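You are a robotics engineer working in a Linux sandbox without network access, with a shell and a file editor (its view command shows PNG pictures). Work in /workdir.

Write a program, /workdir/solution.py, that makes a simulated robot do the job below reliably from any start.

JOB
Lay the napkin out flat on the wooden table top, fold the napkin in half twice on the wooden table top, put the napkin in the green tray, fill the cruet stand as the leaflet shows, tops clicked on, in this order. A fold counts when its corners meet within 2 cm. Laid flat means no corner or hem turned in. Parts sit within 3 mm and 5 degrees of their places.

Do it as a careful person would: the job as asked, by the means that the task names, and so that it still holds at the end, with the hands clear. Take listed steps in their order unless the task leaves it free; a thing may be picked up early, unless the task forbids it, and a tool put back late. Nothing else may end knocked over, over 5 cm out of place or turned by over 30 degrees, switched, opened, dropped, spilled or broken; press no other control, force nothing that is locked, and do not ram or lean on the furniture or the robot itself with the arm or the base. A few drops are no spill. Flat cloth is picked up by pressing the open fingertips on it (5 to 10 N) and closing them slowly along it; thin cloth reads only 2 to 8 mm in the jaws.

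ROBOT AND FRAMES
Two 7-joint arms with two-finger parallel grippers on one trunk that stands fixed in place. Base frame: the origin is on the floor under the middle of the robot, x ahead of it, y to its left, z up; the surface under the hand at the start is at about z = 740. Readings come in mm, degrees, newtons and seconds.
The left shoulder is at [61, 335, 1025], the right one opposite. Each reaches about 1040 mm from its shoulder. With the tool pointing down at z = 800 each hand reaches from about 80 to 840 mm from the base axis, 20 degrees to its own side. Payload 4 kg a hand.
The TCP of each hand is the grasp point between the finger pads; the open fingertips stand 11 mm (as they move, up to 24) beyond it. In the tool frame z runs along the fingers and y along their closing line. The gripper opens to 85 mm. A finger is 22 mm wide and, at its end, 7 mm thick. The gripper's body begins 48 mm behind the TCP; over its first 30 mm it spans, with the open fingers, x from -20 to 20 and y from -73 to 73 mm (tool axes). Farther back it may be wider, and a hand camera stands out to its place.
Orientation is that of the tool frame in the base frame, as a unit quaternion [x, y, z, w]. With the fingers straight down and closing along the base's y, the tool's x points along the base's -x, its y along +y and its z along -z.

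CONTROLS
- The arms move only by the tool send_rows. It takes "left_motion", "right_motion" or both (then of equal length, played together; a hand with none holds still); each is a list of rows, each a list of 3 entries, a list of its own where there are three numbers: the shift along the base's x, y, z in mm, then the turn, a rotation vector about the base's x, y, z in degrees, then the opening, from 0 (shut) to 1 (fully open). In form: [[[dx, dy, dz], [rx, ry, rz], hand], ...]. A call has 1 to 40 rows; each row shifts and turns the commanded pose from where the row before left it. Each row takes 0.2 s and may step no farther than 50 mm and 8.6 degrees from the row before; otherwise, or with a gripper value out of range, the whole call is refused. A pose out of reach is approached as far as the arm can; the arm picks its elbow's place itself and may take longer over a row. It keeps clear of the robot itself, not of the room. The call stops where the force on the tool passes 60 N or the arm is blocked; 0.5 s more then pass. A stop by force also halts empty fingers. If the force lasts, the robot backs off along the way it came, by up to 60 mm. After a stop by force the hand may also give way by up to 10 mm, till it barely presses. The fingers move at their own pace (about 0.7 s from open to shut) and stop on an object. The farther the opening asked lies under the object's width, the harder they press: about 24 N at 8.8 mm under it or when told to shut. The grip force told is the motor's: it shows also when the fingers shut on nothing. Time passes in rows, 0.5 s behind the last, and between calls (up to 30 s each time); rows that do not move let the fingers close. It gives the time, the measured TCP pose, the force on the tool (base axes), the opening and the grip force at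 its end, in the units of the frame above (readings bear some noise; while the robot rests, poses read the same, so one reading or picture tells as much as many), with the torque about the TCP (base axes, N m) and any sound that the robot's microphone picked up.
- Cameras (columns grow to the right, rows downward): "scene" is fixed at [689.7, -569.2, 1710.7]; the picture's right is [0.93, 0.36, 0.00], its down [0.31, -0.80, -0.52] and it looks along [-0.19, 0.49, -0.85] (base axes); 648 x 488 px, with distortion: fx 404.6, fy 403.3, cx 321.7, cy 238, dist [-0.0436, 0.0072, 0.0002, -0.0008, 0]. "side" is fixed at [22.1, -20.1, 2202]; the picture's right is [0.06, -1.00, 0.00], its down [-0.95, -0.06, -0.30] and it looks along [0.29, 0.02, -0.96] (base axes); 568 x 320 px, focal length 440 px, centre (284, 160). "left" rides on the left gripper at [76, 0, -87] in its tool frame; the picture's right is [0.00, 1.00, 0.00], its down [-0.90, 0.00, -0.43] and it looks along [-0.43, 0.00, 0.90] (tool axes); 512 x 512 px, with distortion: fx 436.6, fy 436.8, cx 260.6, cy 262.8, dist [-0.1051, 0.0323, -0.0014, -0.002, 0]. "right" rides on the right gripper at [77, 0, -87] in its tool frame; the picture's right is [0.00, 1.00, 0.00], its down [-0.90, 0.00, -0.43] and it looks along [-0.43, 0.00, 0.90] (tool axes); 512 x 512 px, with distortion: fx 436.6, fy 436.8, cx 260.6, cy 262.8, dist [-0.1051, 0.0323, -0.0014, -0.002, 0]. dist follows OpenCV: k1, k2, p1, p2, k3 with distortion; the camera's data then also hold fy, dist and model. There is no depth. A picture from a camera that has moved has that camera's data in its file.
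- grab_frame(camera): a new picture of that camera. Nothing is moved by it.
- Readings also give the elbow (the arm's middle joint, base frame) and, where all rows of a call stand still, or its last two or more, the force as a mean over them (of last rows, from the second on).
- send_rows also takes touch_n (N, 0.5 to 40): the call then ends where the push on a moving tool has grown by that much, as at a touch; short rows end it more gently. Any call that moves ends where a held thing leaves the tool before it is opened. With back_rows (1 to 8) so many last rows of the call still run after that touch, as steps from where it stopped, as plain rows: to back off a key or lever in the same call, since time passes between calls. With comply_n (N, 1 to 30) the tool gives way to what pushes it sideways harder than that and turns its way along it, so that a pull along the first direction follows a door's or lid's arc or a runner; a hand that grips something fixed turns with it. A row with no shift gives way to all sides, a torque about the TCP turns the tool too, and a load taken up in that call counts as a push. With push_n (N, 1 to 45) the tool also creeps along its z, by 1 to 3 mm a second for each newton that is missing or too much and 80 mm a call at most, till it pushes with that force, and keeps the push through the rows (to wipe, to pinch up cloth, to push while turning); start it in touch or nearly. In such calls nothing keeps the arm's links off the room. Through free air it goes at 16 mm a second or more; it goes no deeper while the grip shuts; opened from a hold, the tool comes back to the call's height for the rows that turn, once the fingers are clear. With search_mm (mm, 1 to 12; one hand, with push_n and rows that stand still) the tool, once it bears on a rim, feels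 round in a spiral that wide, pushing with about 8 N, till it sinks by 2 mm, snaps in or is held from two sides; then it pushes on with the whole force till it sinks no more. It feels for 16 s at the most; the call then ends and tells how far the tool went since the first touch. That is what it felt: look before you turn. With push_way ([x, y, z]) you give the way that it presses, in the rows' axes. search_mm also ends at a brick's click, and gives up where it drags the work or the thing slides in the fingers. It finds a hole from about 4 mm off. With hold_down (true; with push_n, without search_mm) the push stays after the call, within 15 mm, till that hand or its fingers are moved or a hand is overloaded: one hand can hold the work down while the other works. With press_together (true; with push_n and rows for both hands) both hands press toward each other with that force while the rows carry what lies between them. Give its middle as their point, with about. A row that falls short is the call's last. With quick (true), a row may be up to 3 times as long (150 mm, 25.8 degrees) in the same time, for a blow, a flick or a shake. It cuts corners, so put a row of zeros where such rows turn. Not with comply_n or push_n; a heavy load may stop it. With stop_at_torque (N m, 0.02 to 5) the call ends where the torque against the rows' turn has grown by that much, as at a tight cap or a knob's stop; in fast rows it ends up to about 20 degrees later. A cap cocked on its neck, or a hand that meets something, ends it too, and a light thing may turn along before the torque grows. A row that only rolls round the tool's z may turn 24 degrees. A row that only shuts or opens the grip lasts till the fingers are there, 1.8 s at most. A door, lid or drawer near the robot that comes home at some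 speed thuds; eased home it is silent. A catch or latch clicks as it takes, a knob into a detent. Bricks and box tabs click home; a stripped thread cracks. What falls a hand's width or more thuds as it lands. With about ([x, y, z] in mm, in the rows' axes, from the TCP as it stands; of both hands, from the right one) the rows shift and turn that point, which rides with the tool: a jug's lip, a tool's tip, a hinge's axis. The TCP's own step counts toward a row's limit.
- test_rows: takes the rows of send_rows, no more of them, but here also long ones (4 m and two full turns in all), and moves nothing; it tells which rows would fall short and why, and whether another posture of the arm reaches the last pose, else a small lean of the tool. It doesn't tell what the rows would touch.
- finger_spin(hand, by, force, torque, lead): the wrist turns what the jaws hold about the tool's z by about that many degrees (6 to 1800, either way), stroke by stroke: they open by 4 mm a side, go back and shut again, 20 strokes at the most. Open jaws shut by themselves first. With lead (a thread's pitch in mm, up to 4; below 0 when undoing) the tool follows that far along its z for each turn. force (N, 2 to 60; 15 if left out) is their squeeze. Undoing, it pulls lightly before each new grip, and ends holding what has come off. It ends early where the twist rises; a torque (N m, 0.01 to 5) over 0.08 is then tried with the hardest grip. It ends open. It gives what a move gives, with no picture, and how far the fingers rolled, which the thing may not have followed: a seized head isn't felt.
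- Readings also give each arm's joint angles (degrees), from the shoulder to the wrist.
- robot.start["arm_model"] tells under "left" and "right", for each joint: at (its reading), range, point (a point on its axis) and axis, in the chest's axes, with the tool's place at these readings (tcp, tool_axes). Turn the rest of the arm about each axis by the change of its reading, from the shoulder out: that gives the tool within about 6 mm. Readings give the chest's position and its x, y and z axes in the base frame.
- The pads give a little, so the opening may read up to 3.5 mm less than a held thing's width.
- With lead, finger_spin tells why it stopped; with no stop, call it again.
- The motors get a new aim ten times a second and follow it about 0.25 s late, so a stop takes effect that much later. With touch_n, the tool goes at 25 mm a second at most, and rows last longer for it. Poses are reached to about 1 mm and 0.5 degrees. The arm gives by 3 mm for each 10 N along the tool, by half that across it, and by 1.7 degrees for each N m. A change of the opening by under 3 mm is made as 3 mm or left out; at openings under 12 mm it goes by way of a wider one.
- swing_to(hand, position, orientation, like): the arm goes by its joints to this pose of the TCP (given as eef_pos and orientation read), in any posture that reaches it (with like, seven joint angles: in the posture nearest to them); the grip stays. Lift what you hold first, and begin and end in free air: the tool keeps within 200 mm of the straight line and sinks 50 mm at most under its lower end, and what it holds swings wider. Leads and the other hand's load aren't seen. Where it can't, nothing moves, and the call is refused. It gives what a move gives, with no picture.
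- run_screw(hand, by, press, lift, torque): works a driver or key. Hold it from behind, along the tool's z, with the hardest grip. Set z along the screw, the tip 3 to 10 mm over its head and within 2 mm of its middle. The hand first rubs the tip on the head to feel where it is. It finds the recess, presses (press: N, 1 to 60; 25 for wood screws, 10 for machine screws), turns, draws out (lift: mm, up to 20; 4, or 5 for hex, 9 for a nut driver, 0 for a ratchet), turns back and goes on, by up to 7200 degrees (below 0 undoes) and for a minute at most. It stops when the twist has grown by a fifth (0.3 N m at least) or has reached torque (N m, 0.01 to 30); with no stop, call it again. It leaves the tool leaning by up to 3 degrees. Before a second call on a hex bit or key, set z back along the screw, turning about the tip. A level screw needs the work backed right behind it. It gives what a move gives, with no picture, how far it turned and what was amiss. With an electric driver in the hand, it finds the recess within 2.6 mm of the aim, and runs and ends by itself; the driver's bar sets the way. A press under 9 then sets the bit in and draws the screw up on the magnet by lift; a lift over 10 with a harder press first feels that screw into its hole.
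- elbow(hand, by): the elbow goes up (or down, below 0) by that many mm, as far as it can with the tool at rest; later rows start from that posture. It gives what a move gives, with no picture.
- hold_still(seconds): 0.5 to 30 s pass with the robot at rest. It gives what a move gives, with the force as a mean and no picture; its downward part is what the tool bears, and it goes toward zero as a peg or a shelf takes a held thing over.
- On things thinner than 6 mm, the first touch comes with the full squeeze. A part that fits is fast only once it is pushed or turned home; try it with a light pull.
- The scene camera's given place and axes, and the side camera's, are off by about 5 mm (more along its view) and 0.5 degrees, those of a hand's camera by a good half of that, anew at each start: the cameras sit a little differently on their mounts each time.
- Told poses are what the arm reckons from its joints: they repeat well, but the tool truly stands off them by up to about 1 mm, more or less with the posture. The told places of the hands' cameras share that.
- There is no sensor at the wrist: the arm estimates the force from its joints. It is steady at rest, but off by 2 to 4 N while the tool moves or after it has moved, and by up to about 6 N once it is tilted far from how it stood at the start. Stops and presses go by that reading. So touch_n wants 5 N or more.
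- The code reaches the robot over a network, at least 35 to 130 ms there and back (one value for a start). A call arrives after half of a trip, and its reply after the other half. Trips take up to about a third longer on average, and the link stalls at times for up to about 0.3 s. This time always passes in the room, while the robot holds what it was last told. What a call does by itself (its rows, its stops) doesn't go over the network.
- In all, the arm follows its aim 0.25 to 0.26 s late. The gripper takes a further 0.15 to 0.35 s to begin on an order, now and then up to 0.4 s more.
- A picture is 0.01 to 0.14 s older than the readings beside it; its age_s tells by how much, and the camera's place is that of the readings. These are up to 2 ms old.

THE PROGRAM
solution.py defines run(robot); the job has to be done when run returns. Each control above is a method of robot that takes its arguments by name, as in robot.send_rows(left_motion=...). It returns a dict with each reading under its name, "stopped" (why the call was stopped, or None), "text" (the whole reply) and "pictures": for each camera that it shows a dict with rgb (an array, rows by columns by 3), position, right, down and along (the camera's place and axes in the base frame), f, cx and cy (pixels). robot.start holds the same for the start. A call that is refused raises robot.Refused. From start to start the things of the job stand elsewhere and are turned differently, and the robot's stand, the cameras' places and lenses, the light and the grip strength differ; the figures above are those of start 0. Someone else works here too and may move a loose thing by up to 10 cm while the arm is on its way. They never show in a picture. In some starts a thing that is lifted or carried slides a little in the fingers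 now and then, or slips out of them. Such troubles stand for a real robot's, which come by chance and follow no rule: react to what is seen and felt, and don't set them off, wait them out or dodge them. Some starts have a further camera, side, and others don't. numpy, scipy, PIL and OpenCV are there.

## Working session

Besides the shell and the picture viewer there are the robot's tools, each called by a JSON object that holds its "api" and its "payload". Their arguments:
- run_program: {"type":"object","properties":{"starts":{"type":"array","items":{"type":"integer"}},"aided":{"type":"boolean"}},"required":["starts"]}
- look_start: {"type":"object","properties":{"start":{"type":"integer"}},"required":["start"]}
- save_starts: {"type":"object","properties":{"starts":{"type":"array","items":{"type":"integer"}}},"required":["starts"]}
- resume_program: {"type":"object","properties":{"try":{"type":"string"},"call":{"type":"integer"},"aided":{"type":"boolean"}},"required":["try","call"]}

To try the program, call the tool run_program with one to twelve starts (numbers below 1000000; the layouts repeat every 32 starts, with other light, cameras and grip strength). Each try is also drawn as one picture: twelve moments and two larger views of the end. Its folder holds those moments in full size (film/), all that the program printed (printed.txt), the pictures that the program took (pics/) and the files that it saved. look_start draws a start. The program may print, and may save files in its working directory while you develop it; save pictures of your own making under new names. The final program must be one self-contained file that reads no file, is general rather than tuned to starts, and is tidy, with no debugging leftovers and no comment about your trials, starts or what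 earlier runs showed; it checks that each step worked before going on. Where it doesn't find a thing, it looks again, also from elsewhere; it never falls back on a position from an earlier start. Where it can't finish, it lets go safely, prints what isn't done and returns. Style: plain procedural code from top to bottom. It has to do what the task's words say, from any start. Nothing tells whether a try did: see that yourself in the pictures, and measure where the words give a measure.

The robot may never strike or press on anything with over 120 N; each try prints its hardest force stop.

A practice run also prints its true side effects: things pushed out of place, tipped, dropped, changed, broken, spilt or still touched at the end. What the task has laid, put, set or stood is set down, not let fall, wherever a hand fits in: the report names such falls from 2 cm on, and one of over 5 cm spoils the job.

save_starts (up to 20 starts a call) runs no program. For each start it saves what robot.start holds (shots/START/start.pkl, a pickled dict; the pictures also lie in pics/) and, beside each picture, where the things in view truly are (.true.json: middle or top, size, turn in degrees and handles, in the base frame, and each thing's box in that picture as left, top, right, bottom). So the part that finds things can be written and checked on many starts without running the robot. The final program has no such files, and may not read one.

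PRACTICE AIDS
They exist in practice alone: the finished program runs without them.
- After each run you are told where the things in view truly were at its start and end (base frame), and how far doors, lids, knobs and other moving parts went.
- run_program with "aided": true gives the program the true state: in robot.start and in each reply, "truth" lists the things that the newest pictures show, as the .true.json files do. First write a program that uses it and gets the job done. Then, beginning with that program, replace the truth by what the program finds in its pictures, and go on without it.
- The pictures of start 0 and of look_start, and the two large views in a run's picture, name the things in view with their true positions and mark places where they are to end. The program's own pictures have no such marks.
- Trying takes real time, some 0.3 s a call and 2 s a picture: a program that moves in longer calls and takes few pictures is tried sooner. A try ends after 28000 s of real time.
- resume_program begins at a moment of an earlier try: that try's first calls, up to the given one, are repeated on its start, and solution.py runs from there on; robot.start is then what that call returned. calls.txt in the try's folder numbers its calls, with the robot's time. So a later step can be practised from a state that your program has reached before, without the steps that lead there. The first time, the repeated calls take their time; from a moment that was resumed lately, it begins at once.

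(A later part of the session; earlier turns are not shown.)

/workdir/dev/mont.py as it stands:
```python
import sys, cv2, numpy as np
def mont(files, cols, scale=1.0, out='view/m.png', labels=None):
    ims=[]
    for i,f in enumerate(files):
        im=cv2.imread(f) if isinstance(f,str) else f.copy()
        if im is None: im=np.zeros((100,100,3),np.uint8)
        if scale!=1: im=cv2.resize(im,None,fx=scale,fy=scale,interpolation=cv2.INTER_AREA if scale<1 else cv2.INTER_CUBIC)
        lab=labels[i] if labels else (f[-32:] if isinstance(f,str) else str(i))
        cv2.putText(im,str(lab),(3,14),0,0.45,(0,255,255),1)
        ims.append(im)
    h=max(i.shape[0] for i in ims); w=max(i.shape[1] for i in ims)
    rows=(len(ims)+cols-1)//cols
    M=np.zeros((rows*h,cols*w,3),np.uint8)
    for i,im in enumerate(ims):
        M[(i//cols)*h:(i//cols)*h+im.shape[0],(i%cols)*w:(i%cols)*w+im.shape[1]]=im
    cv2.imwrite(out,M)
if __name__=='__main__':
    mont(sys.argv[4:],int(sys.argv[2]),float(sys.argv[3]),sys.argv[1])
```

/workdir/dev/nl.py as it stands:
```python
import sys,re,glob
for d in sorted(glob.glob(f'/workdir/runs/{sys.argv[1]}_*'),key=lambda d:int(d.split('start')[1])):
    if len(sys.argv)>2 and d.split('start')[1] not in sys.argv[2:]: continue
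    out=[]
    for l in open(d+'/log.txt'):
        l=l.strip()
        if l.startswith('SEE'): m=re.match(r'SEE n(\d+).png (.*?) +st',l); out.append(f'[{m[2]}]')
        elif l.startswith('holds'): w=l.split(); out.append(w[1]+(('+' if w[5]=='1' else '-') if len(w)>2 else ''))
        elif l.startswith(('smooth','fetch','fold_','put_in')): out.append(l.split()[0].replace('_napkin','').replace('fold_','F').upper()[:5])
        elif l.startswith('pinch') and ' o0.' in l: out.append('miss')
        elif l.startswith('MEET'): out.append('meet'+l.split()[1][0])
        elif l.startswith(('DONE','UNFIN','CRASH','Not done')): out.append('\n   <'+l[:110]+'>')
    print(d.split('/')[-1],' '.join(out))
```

{"api": "run_program", "payload": {"starts": [128,130,133,134,136,138,140,142,146,149,152,155], "aided": true}}

```text
start 128: the program ran to its end; ended at 396 s after 237 calls; force stops 0; side effects: none; picture: runs/038_start128/film.png
truly, at the start (base frame, mm): napkin middle [419.0, 5.0, 757.0], its own corners [[390.0, 35.0, 741.0], [473.0, 78.0, 761.0], [559.0, 19.0, 741.0], [340.0, -84.0, 747.0]], 32% lying open; wooden table top top [635.0, -135.0, 740.0], turned -90.0 degrees; napkin tray top [421.0, 302.0, 745.0], turned -91.0 degrees; cruet stand middle [383.0, -164.0, 761.0], turned 135.0 degrees; oil cruet middle [570.0, -203.0, 802.0], turned -18.0 degrees; vinegar cruet middle [731.0, -324.0, 762.0], turned 91.0 degrees; cheese shaker middle [594.0, -105.0, 776.0], turned -71.0 degrees; chili shaker middle [527.0, -275.0, 784.0], turned -90.0 degrees; pourer middle [403.0, -418.0, 750.0], turned -135.0 degrees; pourer middle [420.0, -472.0, 753.0], turned -115.0 degrees; shaker top middle [510.0, -357.0, 756.0], turned -90.0 degrees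; shaker top middle [528.0, -486.0, 748.0], turned 5.0 degrees; white serving board middle [475.0, -275.0, 744.0], turned -90.0 degrees; green tray middle [421.0, 302.0, 751.0], turned -91.0 degrees; cruet leaflet middle [796.0, -44.0, 873.0], turned -90.0 degrees
truly, at the end (base frame, mm): napkin middle [475.0, 26.0, 741.0], its own corners [[318.0, 185.0, 741.0], [629.0, 177.0, 741.0], [630.0, -130.0, 741.0], [336.0, -113.0, 741.0]], 98% lying open; wooden table top top [635.0, -135.0, 740.0], turned -90.0 degrees; napkin tray top [421.0, 302.0, 745.0], turned -91.0 degrees; cruet stand middle [357.0, -590.0, 753.0], turned 135.0 degrees; oil cruet middle [614.0, -238.0, 802.0], turned -18.0 degrees; vinegar cruet middle [731.0, -324.0, 762.0], turned 91.0 degrees; cheese shaker middle [605.0, -326.0, 784.0], turned -71.0 degrees; chili shaker middle [527.0, -275.0, 784.0], turned -90.0 degrees; pourer middle [403.0, -418.0, 750.0], turned -135.0 degrees; pourer middle [420.0, -472.0, 753.0], turned -115.0 degrees; shaker top middle [510.0, -357.0, 756.0], turned -90.0 degrees; shaker top middle [528.0, -486.0, 748.0], turned 5.0 degrees; white serving board middle [475.0, -275.0, 744.0], turned -90.0 degrees

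start 130: the program ran to its end; ended at 432 s after 227 calls; force stops 0; side effects: none; picture: runs/038_start130/film.png
truly, at the start (base frame, mm): napkin middle [413.0, -123.0, 754.0], its own corners [[389.0, -79.0, 741.0], [451.0, -65.0, 788.0], [554.0, -161.0, 741.0], [339.0, -196.0, 741.0]], 35% lying open; wooden table top top [585.0, -285.0, 740.0], turned -90.0 degrees; napkin tray top [331.0, 219.0, 745.0], turned -90.0 degrees; cruet stand middle [308.0, -381.0, 761.0], turned 28.0 degrees; oil cruet middle [475.0, -260.0, 794.0], turned 125.0 degrees; vinegar cruet middle [566.0, -471.0, 802.0], turned -141.0 degrees; cheese shaker middle [482.0, -365.0, 784.0], turned 81.0 degrees; chili shaker middle [475.0, -497.0, 784.0], turned 147.0 degrees; pourer middle [262.0, -571.0, 753.0], turned -100.0 degrees; pourer middle [379.0, -608.0, 753.0], turned 142.0 degrees; shaker top middle [454.0, -619.0, 748.0], turned 133.0 degrees; shaker top middle [585.0, -613.0, 748.0], turned -24.0 degrees; white serving board middle [425.0, -425.0, 744.0], turned -90.0 degrees; green tray middle [331.0, 219.0, 751.0], turned -90.0 degrees; cruet leaflet middle [756.0, -263.0, 873.0], turned -93.0 degrees
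truly, at the end (base frame, mm): napkin middle [379.0, -99.0, 742.0], its own corners [[521.0, -241.0, 741.0], [236.0, -243.0, 741.0], [233.0, 68.0, 741.0], [527.0, 30.0, 740.0]], 92% lying open; wooden table top top [585.0, -285.0, 740.0], turned -90.0 degrees; napkin tray top [331.0, 219.0, 745.0], turned -90.0 degrees; cruet stand middle [306.0, -716.0, 753.0], turned 28.0 degrees; oil cruet middle [561.0, -388.0, 802.0], turned 125.0 degrees; vinegar cruet middle [566.0, -471.0, 802.0], turned -141.0 degrees; cheese shaker middle [474.0, -388.0, 784.0], turned 81.0 degrees; chili shaker middle [475.0, -497.0, 784.0], turned 147.0 degrees; pourer middle [262.0, -571.0, 753.0], turned -100.0 degrees; pourer middle [379.0, -608.0, 753.0], turned 142.0 degrees; shaker top middle [454.0, -619.0, 748.0], turned 133.0 degrees; shaker top middle [585.0, -613.0, 748.0], turned -24.0 degrees; white serving board middle [425.0, -425.0, 744.0], turned -90.0 degrees; cruet leaflet middle [756.0, -263.0, 873.0], turned -93.0 degrees

start 133: the program ran to its end; ended at 431 s after 227 calls; force stops 0; side effects: none; picture: runs/038_start133/film.png
truly, at the start (base frame, mm): napkin middle [451.0, -32.0, 756.0], its own corners [[417.0, 0.0, 741.0], [484.0, 47.0, 741.0], [613.0, -37.0, 741.0], [382.0, -131.0, 741.0]], 37% lying open; wooden table top top [635.0, -185.0, 740.0], turned -90.0 degrees; napkin tray top [379.0, 282.0, 745.0], turned -93.0 degrees; cruet stand middle [365.0, -217.0, 761.0], turned -118.0 degrees; oil cruet middle [599.0, -292.0, 802.0], turned -167.0 degrees; vinegar cruet middle [745.0, -431.0, 794.0], turned 124.0 degrees; cheese shaker middle [586.0, -149.0, 776.0], turned 121.0 degrees; chili shaker middle [550.0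, -526.0, 776.0], turned -70.0 degrees; pourer middle [488.0, -487.0, 753.0], turned 5.0 degrees; pourer middle [460.0, -543.0, 753.0], turned 3.0 degrees; shaker top middle [497.0, -386.0, 756.0], turned -114.0 degrees; shaker top middle [587.0, -377.0, 756.0], turned -100.0 degrees; green tray middle [379.0, 282.0, 751.0], turned -93.0 degrees; white serving board middle [475.0, -325.0, 744.0], turned -90.0 degrees; cruet leaflet middle [784.0, -156.0, 873.0], turned -87.0 degrees
truly, at the end (base frame, mm): napkin middle [482.0, -40.0, 741.0], its own corners [[644.0, 117.0, 741.0], [329.0, 115.0, 741.0], [322.0, -197.0, 743.0], [618.0, -175.0, 741.0]], 98% lying open; wooden table top top [635.0, -185.0, 740.0], turned -90.0 degrees; napkin tray top [379.0, 282.0, 745.0], turned -93.0 degrees; cruet stand middle [360.0, -641.0, 753.0], turned -118.0 degrees; oil cruet middle [599.0, -292.0, 802.0], turned -167.0 degrees; vinegar cruet middle [745.0, -431.0, 794.0], turned 124.0 degrees; cheese shaker middle [511.0, -288.0, 784.0], turned 121.0 degrees; chili shaker middle [550.0, -526.0, 776.0], turned -70.0 degrees; pourer middle [488.0, -487.0, 753.0], turned 5.0 degrees; pourer middle [460.0, -543.0, 753.0], turned 3.0 degrees; shaker top middle [497.0, -386.0, 756.0], turned -114.0 degrees; shaker top middle [587.0, -377.0, 756.0], turned -100.0 degrees; white serving board middle [475.0, -325.0, 744.0], turned -90.0 degrees

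start 134: the program ran to its end; ended at 276 s after 179 calls; force stops 0; side effects: none; picture: runs/038_start134/film.png
truly, at the start (base frame, mm): napkin middle [417.0, -41.0, 755.0], its own corners [[385.0, -12.0, 741.0], [435.0, 42.0, 748.0], [576.0, -48.0, 741.0], [338.0, -134.0, 741.0]], 35% lying open; wooden table top top [635.0, -235.0, 740.0], turned -90.0 degrees; napkin tray top [388.0, 253.0, 745.0], turned -79.0 degrees; cruet stand middle [350.0, -249.0, 760.0], turned -54.0 degrees; oil cruet middle [610.0, -295.0, 802.0], turned -90.0 degrees; vinegar cruet middle [535.0, -549.0, 794.0], turned -174.0 degrees; cheese shaker middle [575.0, -204.0, 776.0], turned 119.0 degrees; chili shaker middle [653.0, -544.0, 776.0], turned -101.0 degrees; pourer middle [439.0, -419.0, 761.0], turned -66.0 degrees; pourer middle [368.0, -563.0, 753.0], turned 47.0 degrees; shaker top middle [495.0, -444.0, 756.0], turned 77.0 degrees; shaker top middle [606.0, -408.0, 756.0], turned 47.0 degrees; white serving board middle [475.0, -375.0, 744.0], turned -90.0 degrees; green tray middle [388.0, 253.0, 751.0], turned -79.0 degrees
truly, at the end (base frame, mm): napkin middle [376.0, 278.0, 753.0], its own corners [[318.0, 193.0, 746.0], [263.0, 284.0, 760.0], [269.0, 258.0, 763.0], [320.0, 177.0, 750.0]], 31% lying open; wooden table top top [635.0, -235.0, 740.0], turned -90.0 degrees; napkin tray top [388.0, 253.0, 745.0], turned -79.0 degrees; cruet stand middle [452.0, -667.0, 753.0], turned -55.0 degrees; oil cruet middle [556.0, -338.0, 802.0], turned -90.0 degrees; vinegar cruet middle [535.0, -549.0, 794.0], turned -174.0 degrees; cheese shaker middle [468.0, -339.0, 784.0], turned 117.0 degrees; chili shaker middle [653.0, -544.0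, 776.0], turned -101.0 degrees; pourer middle [441.0, -418.0, 761.0], turned 22.0 degrees; pourer middle [368.0, -563.0, 753.0], turned 47.0 degrees; shaker top middle [495.0, -444.0, 756.0], turned 77.0 degrees; shaker top middle [606.0, -408.0, 756.0], turned 47.0 degrees; white serving board middle [475.0, -375.0, 744.0], turned -90.0 degrees; green tray middle [388.0, 253.0, 751.0], turned -79.0 degrees

start 136: the program ran to its end; ended at 284 s after 179 calls; force stops 0; side effects: none; picture: runs/038_start136/film.png
truly, at the start (base frame, mm): napkin middle [546.0, -46.0, 759.0], its own corners [[508.0, -17.0, 741.0], [540.0, 32.0, 758.0], [685.0, -20.0, 741.0], [489.0, -123.0, 741.0]], 29% lying open; wooden table top top [685.0, -185.0, 740.0], turned -90.0 degrees; napkin tray top [442.0, 267.0, 745.0], turned -95.0 degrees; cruet stand middle [450.0, -285.0, 761.0], turned -90.0 degrees; oil cruet middle [577.0, -160.0, 794.0], turned -118.0 degrees; vinegar cruet middle [640.0, -330.0, 802.0], turned 167.0 degrees; cheese shaker middle [611.0, -254.0, 784.0], turned -123.0 degrees; chili shaker middle [783.0, -349.0, 776.0], turned 75.0 degrees; pourer middle [381.0, -401.0, 761.0], turned 5.0 degrees; pourer middle [420.0, -418.0, 761.0], turned 98.0 degrees; shaker top middle [558.0, -343.0, 756.0], turned 95.0 degrees; shaker top middle [699.0, -451.0, 752.0], turned -119.0 degrees; white serving board middle [525.0, -325.0, 744.0], turned -90.0 degrees; green tray middle [442.0, 267.0, 751.0], turned -95.0 degrees; cruet leaflet middle [815.0, -85.0, 873.0], turned -90.0 degrees
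truly, at the end (base frame, mm): napkin middle [434.0, 261.0, 747.0], its own corners [[365.0, 181.0, 746.0], [347.0, 201.0, 749.0], [348.0, 196.0, 747.0], [358.0, 193.0, 746.0]], 28% lying open; wooden table top top [685.0, -185.0, 740.0], turned -90.0 degrees; napkin tray top [442.0, 267.0, 745.0], turned -95.0 degrees; cruet stand middle [450.0, -285.0, 761.0], turned -90.0 degrees; oil cruet middle [612.0, -407.0, 802.0], turned -118.0 degrees; vinegar cruet middle [640.0, -330.0, 802.0], turned 167.0 degrees; cheese shaker middle [507.0, -406.0, 784.0], turned -123.0 degrees; chili shaker middle [783.0, -349.0, 776.0], turned 75.0 degrees; pourer middle [381.0, -399.0, 761.0], turned 93.0 degrees; pourer middle [418.0, -418.0, 761.0], turned -172.0 degrees; shaker top middle [558.0, -343.0, 756.0], turned 95.0 degrees; shaker top middle [699.0, -451.0, 752.0], turned -119.0 degrees; white serving board middle [525.0, -325.0, 744.0], turned -90.0 degrees; green tray middle [442.0, 267.0, 751.0], turned -95.0 degrees

start 138: the program ran to its end; ended at 359 s after 231 calls; force stops 0; side effects: none; picture: runs/038_start138/film.png
truly, at the start (base frame, mm): napkin middle [394.0, -68.0, 752.0], its own corners [[367.0, -21.0, 741.0], [491.0, -23.0, 741.0], [534.0, -57.0, 741.0], [295.0, -136.0, 741.0]], 37% lying open; wooden table top top [585.0, -235.0, 740.0], turned -90.0 degrees; napkin tray top [328.0, 274.0, 745.0], turned -82.0 degrees; cruet stand middle [339.0, -268.0, 761.0], turned -60.0 degrees; oil cruet middle [495.0, -268.0, 802.0], turned 93.0 degrees; vinegar cruet middle [542.0, -593.0, 794.0], turned -5.0 degrees; cheese shaker middle [543.0, -182.0, 776.0], turned 8.0 degrees; chili shaker middle [648.0, -477.0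, 776.0], turned 18.0 degrees; pourer middle [373.0, -417.0, 761.0], turned 96.0 degrees; pourer middle [348.0, -559.0, 753.0], turned -25.0 degrees; shaker top middle [460.0, -457.0, 756.0], turned -90.0 degrees; shaker top middle [537.0, -472.0, 756.0], turned 19.0 degrees; white serving board middle [425.0, -375.0, 744.0], turned -90.0 degrees; green tray middle [328.0, 274.0, 751.0], turned -82.0 degrees
truly, at the end (base frame, mm): napkin middle [328.0, 263.0, 748.0], its own corners [[278.0, 171.0, 746.0], [272.0, 173.0, 746.0], [273.0, 175.0, 746.0], [285.0, 202.0, 745.0]], 27% lying open; wooden table top top [585.0, -235.0, 740.0], turned -90.0 degrees; napkin tray top [328.0, 274.0, 745.0], turned -82.0 degrees; cruet stand middle [417.0, -673.0, 753.0], turned -60.0 degrees; oil cruet middle [498.0, -336.0, 802.0], turned 93.0 degrees; vinegar cruet middle [542.0, -593.0, 794.0], turned -5.0 degrees; cheese shaker middle [562.0, -393.0, 784.0], turned 8.0 degrees; chili shaker middle [648.0, -477.0, 776.0], turned 18.0 degrees; pourer middle [370.0, -418.0, 761.0], turned -174.0 degrees; pourer middle [348.0, -559.0, 753.0], turned -25.0 degrees; shaker top middle [460.0, -457.0, 756.0], turned -90.0 degrees; shaker top middle [537.0, -472.0, 756.0], turned 19.0 degrees; white serving board middle [425.0, -375.0, 744.0], turned -90.0 degrees; green tray middle [328.0, 274.0, 751.0], turned -82.0 degrees; cruet leaflet middle [745.0, -171.0, 873.0], turned -88.0 degrees

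start 140: the program ran to its end; ended at 402 s after 221 calls; force stops 0; side effects: none; picture: runs/038_start140/film.png
truly, at the start (base frame, mm): napkin middle [481.0, -6.0, 756.0], its own corners [[465.0, 27.0, 741.0], [510.0, 72.0, 750.0], [627.0, -11.0, 746.0], [418.0, -89.0, 741.0]], 32% lying open; wooden table top top [685.0, -135.0, 740.0], turned -90.0 degrees; napkin tray top [417.0, 305.0, 745.0], turned -96.0 degrees; cruet stand middle [406.0, -177.0, 761.0], turned -77.0 degrees; oil cruet middle [662.0, -184.0, 802.0], turned 77.0 degrees; vinegar cruet middle [660.0, -275.0, 802.0], turned -90.0 degrees; cheese shaker middle [573.0, -110.0, 776.0], turned -15.0 degrees; chili shaker middle [786.0, -353.0, 776.0], turned 8.0 degrees; pourer middle [385.0, -376.0, 761.0], turned -21.0 degrees; pourer middle [509.0, -345.0, 761.0], turned 150.0 degrees; shaker top middle [560.0, -357.0, 756.0], turned -90.0 degrees; shaker top middle [629.0, -441.0, 748.0], turned 48.0 degrees; white serving board middle [525.0, -275.0, 744.0], turned -90.0 degrees; green tray middle [417.0, 305.0, 751.0], turned -96.0 degrees; cruet leaflet middle [812.0, -59.0, 873.0], turned -90.0 degrees
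truly, at the end (base frame, mm): napkin middle [511.0, -4.0, 741.0], its own corners [[667.0, 148.0, 743.0], [667.0, -140.0, 747.0], [354.0, -162.0, 741.0], [361.0, 145.0, 749.0]], 98% lying open; wooden table top top [685.0, -135.0, 740.0], turned -90.0 degrees; napkin tray top [417.0, 305.0, 745.0], turned -96.0 degrees; cruet stand middle [463.0, -492.0, 753.0], turned -78.0 degrees; oil cruet middle [575.0, -240.0, 802.0], turned 77.0 degrees; vinegar cruet middle [659.0, -279.0, 802.0], turned -90.0 degrees; cheese shaker middle [470.0, -296.0, 784.0], turned -16.0 degrees; chili shaker middle [786.0, -353.0, 776.0], turned 8.0 degrees; pourer middle [383.0, -379.0, 761.0], turned -21.0 degrees; pourer middle [508.0, -349.0, 761.0], turned 150.0 degrees; shaker top middle [559.0, -361.0, 756.0], turned -90.0 degrees; shaker top middle [629.0, -441.0, 748.0], turned 48.0 degrees; white serving board middle [524.0, -279.0, 744.0], turned -90.0 degrees

start 142: the program ran to its end; ended at 399 s after 234 calls; force stops 0; side effects: none; picture: runs/038_start142/film.png
truly, at the start (base frame, mm): napkin middle [450.0, -52.0, 754.0], its own corners [[423.0, -4.0, 740.0], [487.0, 33.0, 748.0], [611.0, -68.0, 741.0], [363.0, -135.0, 741.0]], 38% lying open; wooden table top top [635.0, -235.0, 740.0], turned -90.0 degrees; napkin tray top [385.0, 245.0, 745.0], turned -107.0 degrees; cruet stand middle [350.0, -339.0, 761.0], turned 119.0 degrees; oil cruet middle [536.0, -299.0, 802.0], turned -180.0 degrees; vinegar cruet middle [707.0, -406.0, 794.0], turned -107.0 degrees; cheese shaker middle [507.0, -202.0, 776.0], turned 76.0 degrees; chili shaker middle [604.0, -390.0, 784.0], turned -15.0 degrees; pourer middle [365.0, -456.0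, 761.0], turned 71.0 degrees; pourer middle [405.0, -559.0, 753.0], turned -81.0 degrees; shaker top middle [510.0, -457.0, 756.0], turned -90.0 degrees; shaker top middle [593.0, -544.0, 748.0], turned 58.0 degrees; white serving board middle [475.0, -375.0, 744.0], turned -90.0 degrees; green tray middle [385.0, 245.0, 751.0], turned -107.0 degrees
truly, at the end (base frame, mm): napkin middle [410.0, -96.0, 742.0], its own corners [[270.0, -185.0, 741.0], [252.0, 57.0, 741.0], [559.0, 64.0, 741.0], [561.0, -252.0, 746.0]], 93% lying open; wooden table top top [635.0, -235.0, 740.0], turned -90.0 degrees; napkin tray top [385.0, 245.0, 745.0], turned -107.0 degrees; cruet stand middle [362.0, -693.0, 753.0], turned 119.0 degrees; oil cruet middle [527.0, -341.0, 802.0], turned -180.0 degrees; vinegar cruet middle [707.0, -406.0, 794.0], turned -107.0 degrees; cheese shaker middle [489.0, -421.0, 784.0], turned 76.0 degrees; chili shaker middle [604.0, -390.0, 784.0], turned -15.0 degrees; pourer middle [363.0, -455.0, 761.0], turned 160.0 degrees; pourer middle [405.0, -559.0, 753.0], turned -81.0 degrees; shaker top middle [512.0, -460.0, 756.0], turned -90.0 degrees; shaker top middle [593.0, -544.0, 748.0], turned 58.0 degrees; white serving board middle [475.0, -375.0, 744.0], turned -90.0 degrees

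start 146: the program ran to its end; ended at 472 s after 260 calls; force stops 0; side effects: none; picture: runs/038_start146/film.png
truly, at the start (base frame, mm): napkin middle [423.0, -193.0, 756.0], its own corners [[383.0, -160.0, 741.0], [435.0, -98.0, 741.0], [584.0, -180.0, 741.0], [353.0, -293.0, 772.0]], 38% lying open; wooden table top top [585.0, -285.0, 740.0], turned -90.0 degrees; napkin tray top [340.0, 204.0, 745.0], turned -102.0 degrees; cruet stand middle [342.0, -322.0, 761.0], turned -55.0 degrees; oil cruet middle [551.0, -329.0, 802.0], turned 160.0 degrees; vinegar cruet middle [466.0, -624.0, 794.0], turned -141.0 degrees; cheese shaker middle [477.0, -345.0, 784.0], turned -90.0 degrees; chili shaker middle [570.0, -594.0, 776.0], turned 130.0 degrees; pourer middle [314.0, -594.0, 750.0], turned 62.0 degrees; pourer middle [393.0, -604.0, 753.0], turned 124.0 degrees; shaker top middle [460.0, -507.0, 756.0], turned -90.0 degrees; shaker top middle [483.0, -431.0, 756.0], turned -94.0 degrees; white serving board middle [425.0, -425.0, 744.0], turned -90.0 degrees; cruet leaflet middle [727.0, -244.0, 873.0], turned -91.0 degrees
truly, at the end (base frame, mm): napkin middle [427.0, -117.0, 742.0], its own corners [[558.0, 49.0, 741.0], [582.0, -259.0, 741.0], [278.0, -279.0, 746.0], [294.0, 9.0, 747.0]], 88% lying open; wooden table top top [585.0, -285.0, 740.0], turned -90.0 degrees; napkin tray top [340.0, 204.0, 745.0], turned -102.0 degrees; cruet stand middle [330.0, -730.0, 753.0], turned -56.0 degrees; oil cruet middle [562.0, -385.0, 802.0], turned 160.0 degrees; vinegar cruet middle [466.0, -624.0, 794.0], turned -141.0 degrees; cheese shaker middle [393.0, -442.0, 784.0], turned -90.0 degrees; chili shaker middle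 [570.0, -594.0, 776.0], turned 130.0 degrees; pourer middle [279.0, -602.0, 750.0], turned -103.0 degrees; pourer middle [382.0, -567.0, 753.0], turned -124.0 degrees; shaker top middle [460.0, -507.0, 756.0], turned -90.0 degrees; shaker top middle [483.0, -432.0, 756.0], turned -93.0 degrees; white serving board middle [425.0, -425.0, 744.0], turned -90.0 degrees; cruet leaflet middle [731.0, -244.0, 873.0], turned -92.0 degrees

start 149: the program ran to its end; ended at 276 s after 173 calls; force stops 0; side effects: none; picture: runs/038_start149/film.png
truly, at the start (base frame, mm): napkin middle [448.0, -28.0, 754.0], its own corners [[425.0, 10.0, 741.0], [473.0, 49.0, 769.0], [588.0, -18.0, 741.0], [373.0, -118.0, 741.0]], 34% lying open; wooden table top top [685.0, -185.0, 740.0], turned -90.0 degrees; napkin tray top [458.0, 308.0, 745.0], turned -88.0 degrees; cruet stand middle [450.0, -285.0, 761.0], turned -90.0 degrees; oil cruet middle [557.0, -149.0, 794.0], turned -166.0 degrees; vinegar cruet middle [580.0, -523.0, 794.0], turned -85.0 degrees; cheese shaker middle [644.0, -231.0, 784.0], turned 170.0 degrees; chili shaker middle [562.0, -319.0, 784.0], turned 56.0 degrees; pourer middle [503.0, -527.0, 753.0], turned 74.0 degrees; pourer middle [440.0, -530.0, 753.0], turned 68.0 degrees; shaker top middle [549.0, -422.0, 756.0], turned 5.0 degrees; shaker top middle [764.0, -344.0, 748.0], turned -21.0 degrees; white serving board middle [525.0, -325.0, 744.0], turned -90.0 degrees; green tray middle [458.0, 308.0, 751.0], turned -88.0 degrees
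truly, at the end (base frame, mm): napkin middle [451.0, 313.0, 750.0], its own corners [[405.0, 213.0, 746.0], [352.0, 272.0, 767.0], [353.0, 273.0, 764.0], [429.0, 216.0, 746.0]], 29% lying open; wooden table top top [685.0, -185.0, 740.0], turned -90.0 degrees; napkin tray top [458.0, 308.0, 745.0], turned -88.0 degrees; cruet stand middle [450.0, -285.0, 761.0], turned -90.0 degrees; oil cruet middle [653.0, -319.0, 802.0], turned -166.0 degrees; vinegar cruet middle [580.0, -523.0, 794.0], turned -85.0 degrees; cheese shaker middle [638.0, -407.0, 784.0], turned 169.0 degrees; chili shaker middle [562.0, -319.0, 784.0], turned 56.0 degrees; pourer middle [503.0, -527.0, 753.0], turned 74.0 degrees; pourer middle [440.0, -530.0, 753.0], turned 68.0 degrees; shaker top middle [549.0, -422.0, 756.0], turned 5.0 degrees; shaker top middle [764.0, -344.0, 748.0], turned -21.0 degrees; white serving board middle [525.0, -325.0, 744.0], turned -90.0 degrees; green tray middle [458.0, 308.0, 751.0], turned -88.0 degrees

start 152: the program ran to its end; ended at 386 s after 235 calls; force stops 0; side effects: none; picture: runs/038_start152/film.png
truly, at the start (base frame, mm): napkin middle [596.0, -117.0, 756.0], its own corners [[558.0, -92.0, 741.0], [599.0, -32.0, 746.0], [746.0, -91.0, 741.0], [537.0, -216.0, 744.0]], 35% lying open; wooden table top top [735.0, -285.0, 740.0], turned -90.0 degrees; napkin tray top [472.0, 190.0, 745.0], turned -90.0 degrees; cruet stand middle [506.0, -365.0, 761.0], turned 7.0 degrees; oil cruet middle [610.0, -250.0, 794.0], turned -97.0 degrees; vinegar cruet middle [837.0, -447.0, 762.0], turned -84.0 degrees; cheese shaker middle [695.0, -326.0, 784.0], turned 150.0 degrees; chili shaker middle [631.0, -453.0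, 784.0], turned -105.0 degrees; pourer middle [478.0, -596.0, 753.0], turned 24.0 degrees; pourer middle [413.0, -525.0, 761.0], turned -95.0 degrees; shaker top middle [610.0, -594.0, 748.0], turned -25.0 degrees; shaker top middle [718.0, -530.0, 756.0], turned -31.0 degrees; white serving board middle [575.0, -425.0, 744.0], turned -90.0 degrees; green tray middle [472.0, 190.0, 751.0], turned -90.0 degrees; cruet leaflet middle [870.0, -176.0, 873.0], turned -91.0 degrees
truly, at the end (base frame, mm): napkin middle [490.0, 207.0, 756.0], its own corners [[419.0, 153.0, 747.0], [412.0, 294.0, 747.0], [418.0, 208.0, 749.0], [537.0, 99.0, 746.0]], 24% lying open; wooden table top top [735.0, -285.0, 740.0], turned -90.0 degrees; napkin tray top [472.0, 190.0, 745.0], turned -90.0 degrees; cruet stand middle [465.0, -425.0, 761.0], turned 6.0 degrees; oil cruet middle [555.0, -497.0, 802.0], turned -97.0 degrees; vinegar cruet middle [837.0, -447.0, 762.0], turned -84.0 degrees; cheese shaker middle [665.0, -392.0, 784.0], turned -167.0 degrees; chili shaker middle [631.0, -453.0, 784.0], turned -105.0 degrees; pourer middle [478.0, -596.0, 753.0], turned 24.0 degrees; pourer middle [416.0, -525.0, 761.0], turned -9.0 degrees; shaker top middle [610.0, -594.0, 748.0], turned -25.0 degrees; shaker top middle [718.0, -530.0, 756.0], turned -31.0 degrees; white serving board middle [575.0, -425.0, 744.0], turned -90.0 degrees; green tray middle [472.0, 190.0, 751.0], turned -90.0 degrees

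start 155: the program ran to its end; ended at 441 s after 226 calls; force stops 0; side effects: none; picture: runs/038_start155/film.png
truly, at the start (base frame, mm): napkin middle [443.0, -192.0, 757.0], its own corners [[410.0, -159.0, 741.0], [451.0, -103.0, 748.0], [506.0, -141.0, 743.0], [396.0, -275.0, 767.0]], 27% lying open; wooden table top top [585.0, -285.0, 740.0], turned -90.0 degrees; napkin tray top [353.0, 199.0, 745.0], turned -96.0 degrees; cruet stand middle [317.0, -294.0, 760.0], turned 47.0 degrees; oil cruet middle [544.0, -222.0, 794.0], turned 62.0 degrees; vinegar cruet middle [572.0, -618.0, 794.0], turned -53.0 degrees; cheese shaker middle [512.0, -343.0, 784.0], turned 93.0 degrees; chili shaker middle [477.0, -425.0, 784.0], turned -90.0 degrees; pourer middle [414.0, -592.0, 753.0], turned -125.0 degrees; pourer middle [299.0, -521.0, 761.0], turned 131.0 degrees; shaker top middle [460.0, -507.0, 756.0], turned -90.0 degrees; shaker top middle [569.0, -488.0, 756.0], turned 16.0 degrees; white serving board middle [425.0, -425.0, 744.0], turned -90.0 degrees; cruet leaflet middle [736.0, -201.0, 873.0], turned -93.0 degrees; green tray middle [353.0, 199.0, 751.0], turned -96.0 degrees
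truly, at the end (base frame, mm): napkin middle [447.0, -140.0, 744.0], its own corners [[308.0, 9.0, 741.0], [577.0, 18.0, 741.0], [599.0, -276.0, 741.0], [373.0, -233.0, 741.0]], 85% lying open; wooden table top top [585.0, -285.0, 740.0], turned -90.0 degrees; napkin tray top [353.0, 199.0, 745.0], turned -96.0 degrees; cruet stand middle [304.0, -677.0, 753.0], turned 45.0 degrees; oil cruet middle [560.0, -387.0, 802.0], turned 62.0 degrees; vinegar cruet middle [572.0, -618.0, 794.0], turned -53.0 degrees; cheese shaker middle [511.0, -344.0, 784.0], turned 91.0 degrees; chili shaker middle [477.0, -425.0, 784.0], turned -90.0 degrees; pourer middle [414.0, -592.0, 753.0], turned -125.0 degrees; pourer middle [299.0, -521.0, 761.0], turned 131.0 degrees; shaker top middle [460.0, -507.0, 756.0], turned -90.0 degrees; shaker top middle [569.0, -488.0, 756.0], turned 16.0 degrees; white serving board middle [425.0, -425.0, 744.0], turned -90.0 degrees; cruet leaflet middle [736.0, -201.0, 873.0], turned -93.0 degrees
```

```bash
cd /workdir; python3 dev/nl.py 038; grep -h "VARIANT\|MARGIN\|PLY\|drew\|gap [0-9]* span\|pinch 4[08]" runs/038_start{134,136,138,149,152}/log.txt | cut -c1-170
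```

```text
038_start128 
   <DONE first_look t15 real 33> [0.32] 
   <DONE clear_work_area t82 real 145> [0.34] CC+ [0.92] SMOOT [0.96] SMOOT [0.97] CC- [0.96] SMOOT [0.98] CC- [0.96] SMOOT [0.98] CC- [0.97] CC+ [0.98] 
   <UNFINISHED job time cap>
038_start130 
   <DONE first_look t15 real 33> [0.35] 
   <DONE clear_work_area t82 real 138> [0.35] CC- [0.47] CC+ [0.35] CC+ [0.35] CC- [0.37] CC+ [0.67] CC+ [0.88] CC- [0.92] SMOOT [0.92] 
   <UNFINISHED job time cap>
038_start133 
   <DONE first_look t15 real 33> [0.37] 
   <DONE clear_work_area t71 real 114> [0.37] CC- [0.4] CC+ [0.96] SMOOT [0.98] CC+ miss [0.92] SMOOT [0.96] SMOOT [0.96] CC+ [0.94] SMOOT [0.94] CC+ miss [0.94] SMOOT [0.98] 
   <UNFINISHED job time cap>
038_start134 
   <DONE first_look t15 real 33> [0.35] 
   <DONE clear_work_area t81 real 136> [0.35] CC+ [0.97] FFIRS [0.51 gaps 5,6] FSECO [0.5 gaps 5,6] [0.51 gaps 4,6] [0.29 gaps 8,21] meetF [0.29 gaps 8,21] PUT_I [0.31 gaps 16,27] meetF 
   <DONE job t275 real 788>
038_start136 
   <DONE first_look t14 real 32> [0.29] 
   <DONE clear_work_area t62 real 116> [0.29] CC+ [0.95] SMOOT [0.98] FFIRS [0.52 gaps 4,11] FSECO [0.52 gaps 4,12] [0.52 gaps 2,12] [0.25 gap 24] meetF [0.25 gap 24] PUT_I [0.28 gap 27] meetF 
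   <DONE job t284 real 776>
038_start138 
   <DONE first_look t14 real 31> [0.37] 
   <DONE clear_work_area t91 real 144> [0.37] CC+ [0.93] SMOOT [0.96] CC+ miss [0.96] SMOOT [0.98] FFIRS [0.49 gaps 3,5] FSECO [0.5 gaps 3,6] [0.5 gaps 3,6] [0.25 gap 16] meetT [0.25 gap 16] PUT_I [0.27 gap 32] meetF 
   <DONE job t359 real 941>
038_start140 
   <DONE first_look t14 real 32> [0.33] 
   <DONE clear_work_area t79 real 146> [0.34] CC+ [0.84] SMOOT [0.8] CC+ [0.95] SMOOT [0.99] CC+ [0.97] CC+ miss [0.94] SMOOT [0.96] CC+ [0.93] SMOOT [0.98] 
   <UNFINISHED job time cap>
038_start142 
   <DONE first_look t14 real 34> [0.38] 
   <DONE clear_work_area t80 real 131> [0.38] CC+ [0.96] SMOOT [0.98] CC+ miss [0.93] SMOOT [0.97] CC- [0.97] CC- [0.94] SMOOT [0.93] CC- [0.93] SMOOT [0.93] 
   <UNFINISHED job time cap>
038_start146 
   <DONE first_look t14 real 29> [0.38] 
   <DONE clear_work_area t82 real 201> [0.48] None FETCH [0.26] aC+ [0.57] CC- [0.88] SMOOT [0.83] CC+ [0.87] SMOOT [0.88] CC+ [0.88] SMOOT [0.88] 
   <UNFINISHED job time cap>
038_start149 
   <DONE first_look t14 real 30> [0.34] 
   <DONE clear_work_area t63 real 105> [0.34] CC+ [0.95] SMOOT [0.98] FFIRS [0.5 gaps 3,6] FSECO [0.5 gaps 3,4] [0.49 gaps 3,4] [0.28 gaps 7,29] meetF [0.28 gaps 7,29] PUT_I [0.29 gaps 1,24] meetF 
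   <DONE job t275 real 798>
038_start152 
   <DONE first_look t15 real 32> [0.35] 
   <DONE clear_work_area t91 real 150> [0.35] CC+ [0.92] SMOOT [0.94] CC- [0.92] SMOOT [0.98] FFIRS [0.3 gaps 11,26] FSECO [0.36 gaps 36,40] [0.38 gaps 31,48] [0.25] meetF [0.25] PUT_I [0.24] meetF 
   <DONE job t386 real 1068>
038_start155 
   <DONE first_look t15 real 34> [0.27] 
   <DONE clear_work_area t69 real 125> [0.28] CC- [0.42] CC+ [0.71] CC+ [0.78] CC+ [0.69] CC+ [0.76] CC- [0.77] CC- [0.74] CC+ [0.91] SMOOT [0.85] 
   <UNFINISHED job time cap>
VARIANT 22 40
  PLY hang1 x013 B [634. -98.] A[-7,-1,27] B[0,0,29] C[-314,-2,27] D[-317,-1,28] max 317 [2.0, 2.0]
  PLY laid1 x014 B [630. -81.] A[-5,-4,1] B[0,0,1] C[-315,0,1] D[-318,-4,1] max 318 [2.0, 2.0]
  MARGIN n015.png far -4.0 near -4.0 along -5.0 -3.0 width 156
  drew 13.0 [ 0.6 12.2  0.2]
  MARGIN n016.png far -4.0 near -4.0 along -5.0 -3.0 width 157
  drew 13.0 [ 0.9 12.2 -0.8]
  MARGIN n017.png far -3.1 near -3.0 along -5.0 -2.0 width 158
  gap 110 span 129
  PLY over x018 B [624. -65.] A[-5,-3,1] B[0,0,1] C[-308,7,1] D[-310,4,1] max 310 [40.3, 39.9]
  pinch 40 l yaw 89 lean 8 o2.6 r yaw -91 lean 22 o2.0
  PLY pinched x019 B [614. -61.] A[-8,-4,1] B[0,0,1] C[-289,10,1] D[-287,6,1] max 289 [2.6, 2.0]
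  PLY hang2 x021 B [309.  -4.] A[7,-55,33] B[0,0,1] C[-16,13,1] D[4,-43,32] max 72 [2.6, 2.0]
  PLY laid2 x022 B [408.  10.] A[30,-74,2] B[0,0,1] C[-18,3,1] D[16,-65,1] max 91 [2.6, 2.0]
  PLY dragged x023 B [433.  33.] A[39,-91,1] B[0,0,1] C[-3,-19,1] D[34,-87,1] max 99 [2.6, 2.0]
  PLY FOLDED x025 B [431.  35.] A[38,-92,2] B[0,0,1] C[-2,-21,1] D[32,-86,1] max 100 [85.1, 85.1]
  PLY TRAY x029 B [269. 258.] A[51,-81,10] B[0,0,23] C[-6,26,20] D[49,-65,6] max 121 [85.1, 85.1]
VARIANT 22 48
  PLY hang1 x012 B [663. -48.] A[-9,-17,26] B[0,0,27] C[-313,-37,28] D[-315,-37,29] max 317 [2.0, 2.0]
  PLY laid1 x013 B [657. -40.] A[-11,-5,6] B[0,0,1] C[-317,-3,1] D[-321,-5,1] max 321 [2.0, 2.0]
  MARGIN n014.png far -4.7 near -1.9 along -10.0 -4.0 width 157
  drew 12.3 [ 0.7 11.2 -1.2]
  MARGIN n015.png far -3.6 near -1.9 along -11.0 -3.0 width 158
  drew 11.7 [-0.3 11.3 -1.1]
  MARGIN n016.png far -3.6 near -0.9 along -11.0 -2.0 width 158
  gap 111 span 129
  PLY over x017 B [651. -25.] A[-11,-4,6] B[0,0,1] C[-311,-4,1] D[-313,-5,2] max 313 [48.3, 48.3]
  pinch 48 l yaw 91 lean 8 o2.7 r yaw -89 lean 22 o3.1
  PLY pinched x018 B [631. -26.] A[-20,-6,3] B[0,0,1] C[-280,1,1] D[-273,-7,1] max 280 [2.7, 3.1]
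  PLY hang2 x020 B [328. -25.] A[7,-9,47] B[0,0,26] C[-7,7,25] D[-7,4,33] max 21 [2.7, 3.1]
  PLY laid2 x021 B [445. -23.] A[20,-8,1] B[0,0,1] C[-1,3,1] D[3,0,2] max 24 [2.4, 3.1]
  PLY dragged x022 B [491. -25.] A[19,-7,1] B[0,0,1] C[-1,4,2] D[2,2,2] max 23 [2.4, 3.1]
  PLY FOLDED x024 B [491. -26.] A[19,-6,1] B[0,0,1] C[-2,5,2] D[2,3,2] max 24 [85.3, 84.7]
  PLY TRAY x028 B [348. 196.] A[10,-3,6] B[0,0,7] C[-1,5,9] D[17,-15,6] max 27 [84.7, 85.3]
VARIANT 22 48
  PLY hang1 x016 B [604. -47.] A[-25,-28,43] B[0,0,29] C[-306,-58,27] D[-299,-59,33] max 311 [1.9, 1.6]
  PLY laid1 x017 B [607. -47.] A[-5,3,4] B[0,0,3] C[-316,-24,1] D[-316,-22,2] max 317 [1.9, 1.6]
  MARGIN n018.png far 1.2 near 3.0 along -5.0 0.0 width 152
  drew 6.9 [-0.3  5.5 -0.3]
  MARGIN n019.png far 1.3 near 3.0 along -6.0 0.0 width 155
  drew 6.9 [-0.7  6.1  0.1]
  MARGIN n020.png far 1.2 near 3.0 along -6.0 0.0 width 155
  gap 107 span 126
  PLY over x021 B [602. -46.] A[-6,1,6] B[0,0,3] C[-309,-16,1] D[-309,-13,2] max 309 [48.4, 48.4]
  pinch 48 l yaw 91 lean 8 o3.6 r yaw -89 lean 22 o3.1
  PLY pinched x022 B [570. -52.] A[-2,3,6] B[0,0,2] C[-264,-2,1] D[-263,1,2] max 264 [3.6, 3.1]
  PLY hang2 x024 B [276. -51.] A[5,-4,42] B[0,0,30] C[-5,-4,30] D[-7,1,35] max 13 [3.6, 3.1]
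  PLY laid2 x025 B [400. -53.] A[13,-3,1] B[0,0,1] C[-4,-4,1] D[-3,-1,2] max 17 [3.6, 3.1]
  PLY dragged x026 B [445. -56.] A[13,-3,1] B[0,0,1] C[-3,-4,1] D[-3,0,2] max 16 [3.6, 3.1]
  PLY FOLDED x028 B [445. -57.] A[13,-2,1] B[0,0,1] C[-3,-3,1] D[-3,0,2] max 16 [85.2, 85.2]
  PLY TRAY x032 B [273. 175.] A[12,27,5] B[0,0,6] C[-1,-2,6] D[5,-4,6] max 32 [85.2, 85.2]
VARIANT 14 48
  PLY hang1 x012 B [666. -22.] A[-7,-1,27] B[0,0,26] C[-314,-12,28] D[-317,-18,30] max 318 [2.0, 2.0]
  PLY laid1 x013 B [661. -21.] A[-4,-3,2] B[0,0,1] C[-314,1,1] D[-317,1,2] max 317 [2.0, 2.0]
  MARGIN n014.png far -4.0 near 0.0 along -4.0 -3.0 width 157
  drew 11.0 [ 0.4 10.2  0.1]
  MARGIN n015.png far -2.0 near 0.0 along -4.0 -3.0 width 157
  drew 10.0 [-1.   9.2 -0.2]
  MARGIN n016.png far -1.9 near -1.0 along -4.0 -3.0 width 157
  gap 91 span 128
  PLY over x017 B [657.  -5.] A[-4,-2,2] B[0,0,1] C[-307,1,1] D[-310,0,2] max 310 [48.4, 48.4]
  pinch 48 l yaw 91 lean 8 o2.4 r yaw -89 lean 14 o2.0
  PLY pinched x018 B [647.   1.] A[-9,-4,3] B[0,0,1] C[-290,1,1] D[-289,0,1] max 290 [2.4, 2.0]
  PLY hang2 x020 B [316.  41.] A[23,-46,38] B[0,0,0] C[-17,9,1] D[6,-38,33] max 68 [2.4, 2.0]
  PLY laid2 x021 B [424.  43.] A[52,-54,1] B[0,0,1] C[-3,7,1] D[32,-44,1] max 82 [2.8, 2.0]
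  PLY dragged x022 B [469.  40.] A[54,-54,1] B[0,0,1] C[-3,7,1] D[30,-40,1] max 83 [2.4, 2.0]
  PLY FOLDED x024 B [468.  40.] A[55,-54,1] B[0,0,1] C[-3,6,1] D[30,-39,1] max 83 [85.2, 85.2]
  PLY TRAY x028 B [353. 273.] A[76,-57,6] B[0,0,24] C[-1,-1,27] D[52,-60,6] max 95 [84.8, 85.2]
VARIANT 22 48
  PLY hang1 x017 B [ 665. -141.] A[0,-1,11] B[0,0,15] C[-305,40,1] D[-312,-27,1] max 313 [2.1, 2.1]
  PLY laid1 x018 B [ 674. -180.] A[-1,-9,12] B[0,0,16] C[-301,38,1] D[-308,26,1] max 309 [2.1, 2.1]
  MARGIN n019.png far -26.3 near -10.3 along -4.0 -7.0 width 95
  drew 27.3 [ 6.1 26.4 -0.8]
  MARGIN n020.png far -36.2 near -39.5 along -5.0 -16.0 width 111
  drew 46.9 [10.1 45.   0.1]
  MARGIN n021.png far -30.9 near -47.3 along -2.0 -17.0 width 119
  gap 71 span 90
  PLY over x022 B [ 689. -116.] A[-2,-31,1] B[0,0,1] C[-296,41,1] D[-313,-4,1] max 313 [48.3, 48.3]
  pinch 48 l yaw 83 lean 8 o3.1 r yaw -97 lean 22 o2.1
  PLY pinched x023 B [ 677. -105.] A[-16,-36,1] B[0,0,1] C[-278,31,1] D[-278,-17,1] max 280 [3.1, 2.1]
  PLY hang2 x025 B [ 379. -108.] A[11,-71,45] B[0,0,35] C[-9,60,24] D[-23,-59,33] max 133 [3.1, 2.1]
  PLY laid2 x026 B [ 518. -109.] A[40,-107,10] B[0,0,10] C[-6,93,1] D[-18,-37,1] max 205 [4.0, 2.3]
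  PLY dragged x027 B [ 562. -110.] A[43,-110,9] B[0,0,11] C[-6,92,1] D[-18,-38,1] max 208 [4.0, 2.1]
  PLY FOLDED x029 B [ 564. -109.] A[39,-111,8] B[0,0,9] C[-5,91,1] D[-21,-33,1] max 207 [85.3, 84.8]
  PLY TRAY x033 B [418. 208.] A[119,-109,6] B[0,0,9] C[-6,86,7] D[1,-55,7] max 232 [85.3, 85.3]
```

```bash
cd /workdir; cat dev/cl.sh; dev/cl.sh 038_start128 | sed -n '/DONE clear/,$p' | cut -c1-170; python3 dev/mont.py view/a.png 5 0.8 runs/038_start128/n*.png
```

```text
#!/bin/bash
# cl.sh run_dir : log without call lines
grep -vE '^    c[0-9]|^[0-9]+ (send_rows|elbow|hold_still|swing_to|test_rows)' /workdir/runs/$1/log.txt
DONE clear_work_area t82 real 145
  SEE n010.png 0.34  st44 sides [140. 145. 257. 217.] z [ 1. 20.  1.  1.] top 794.0 mid [434. -17.]
  corners 0.71(10):3/1 0.54(01):1/2 0.44(11):2/2 0.33(00):1/61
  holds CC span 166 way 1 angle 25
spread {} c71 t87
  pinch 44 l yaw -23 lean 0 o1.9 r yaw -96 lean 0 o1.9
  laid [235.  15.] [611.  15.] span 189 l o1.9 err 0 r o1.9 err 1
  SEE n011.png 0.92  st14 sides [308. 293. 299. 307.] z [1. 1. 1. 1.] top 756.0 mid [481.   8.]
smooth {}  c90 t135
  SEE n012.png 0.96  st15 sides [309. 303. 312. 308.] z [1. 1. 1. 1.] top 750.0 mid [484.   9.]
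smooth {}  c107 t161
  SEE n013.png 0.97  st15 sides [308. 314. 308. 309.] z [1. 1. 1. 1.] top 749.0 mid [483.  10.]
  flat? False 0.984
  corners 0.80(00):0/2 0.75(01):1/3 0.59(11):2/2
  holds CC span 234 way -1 angle 90
spread {} c118 t178
  pinch 44 l yaw 2 lean 0 o1.9 r yaw 2 lean 0 o1.9
  laid [631.  15.] [271.  15.] span 221 l o1.9 err 2 r o1.9 err 1
  SEE n015.png 0.96  st17 sides [311. 310. 309. 302.] z [1. 1. 1. 1.] top 754.0 mid [406.  10.]
smooth {}  c140 t218
  SEE n017.png 0.98  st14 sides [311. 309. 308. 319.] z [1. 1. 1. 1.] top 750.0 mid [405.   8.]
  flat? False 0.996
  corners 0.82(00):0/3 0.67(01):1/2 0.60(11):2/2
  holds CC span 241 way -1 angle 94
spread {} c154 t236
  pinch 44 l yaw 2 lean 0 o7.7 r yaw 7 lean 0 o1.9
  laid [631.  15.] [271.  15.] span 222 l o1.9 err 3 r o1.9 err 2
  SEE n019.png 0.96  st17 sides [316. 311. 302. 302.] z [1. 2. 1. 1.] top 760.0 mid [407.  13.]
smooth {}  c176 t280
  SEE n021.png 0.98  st14 sides [308. 310. 313. 308.] z [1. 1. 1. 1.] top 751.0 mid [409.  13.]
  flat? False 0.984
  corners 0.78(00):0/2 0.64(11):2/1 0.60(01):1/1
  holds CC span 234 way -1 angle 94
spread {} c196 t306
  pinch 44 l yaw -5 lean 0 o1.9 r yaw 8 lean 0 o1.9
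  laid [631.  15.] [271.  15.] span 221 l o1.9 err 2 r o1.9 err 3
  SEE n023.png 0.97  st17 sides [312. 311. 308. 304.] z [1. 1. 1. 1.] top 753.0 mid [414.  15.]
  flat? False 0.976
  corners 0.71(01):1/1 0.70(00):0/1 0.62(11):2/2
  holds CC span 236 way 1 angle -176
spread {} c218 t352
  pinch 44 l yaw 88 lean 0 o1.9 r yaw 89 lean 0 o1.9
  laid [235.  15.] [611.  15.] span 222 l o1.9 err 2 r o1.9 err 1
  SEE n024.png 0.98  st12 sides [311. 305. 313. 314.] z [1. 1. 1. 1.] top 749.0 mid [476.  25.]
  flat? False 0.996
UNFINISHED job time cap
```

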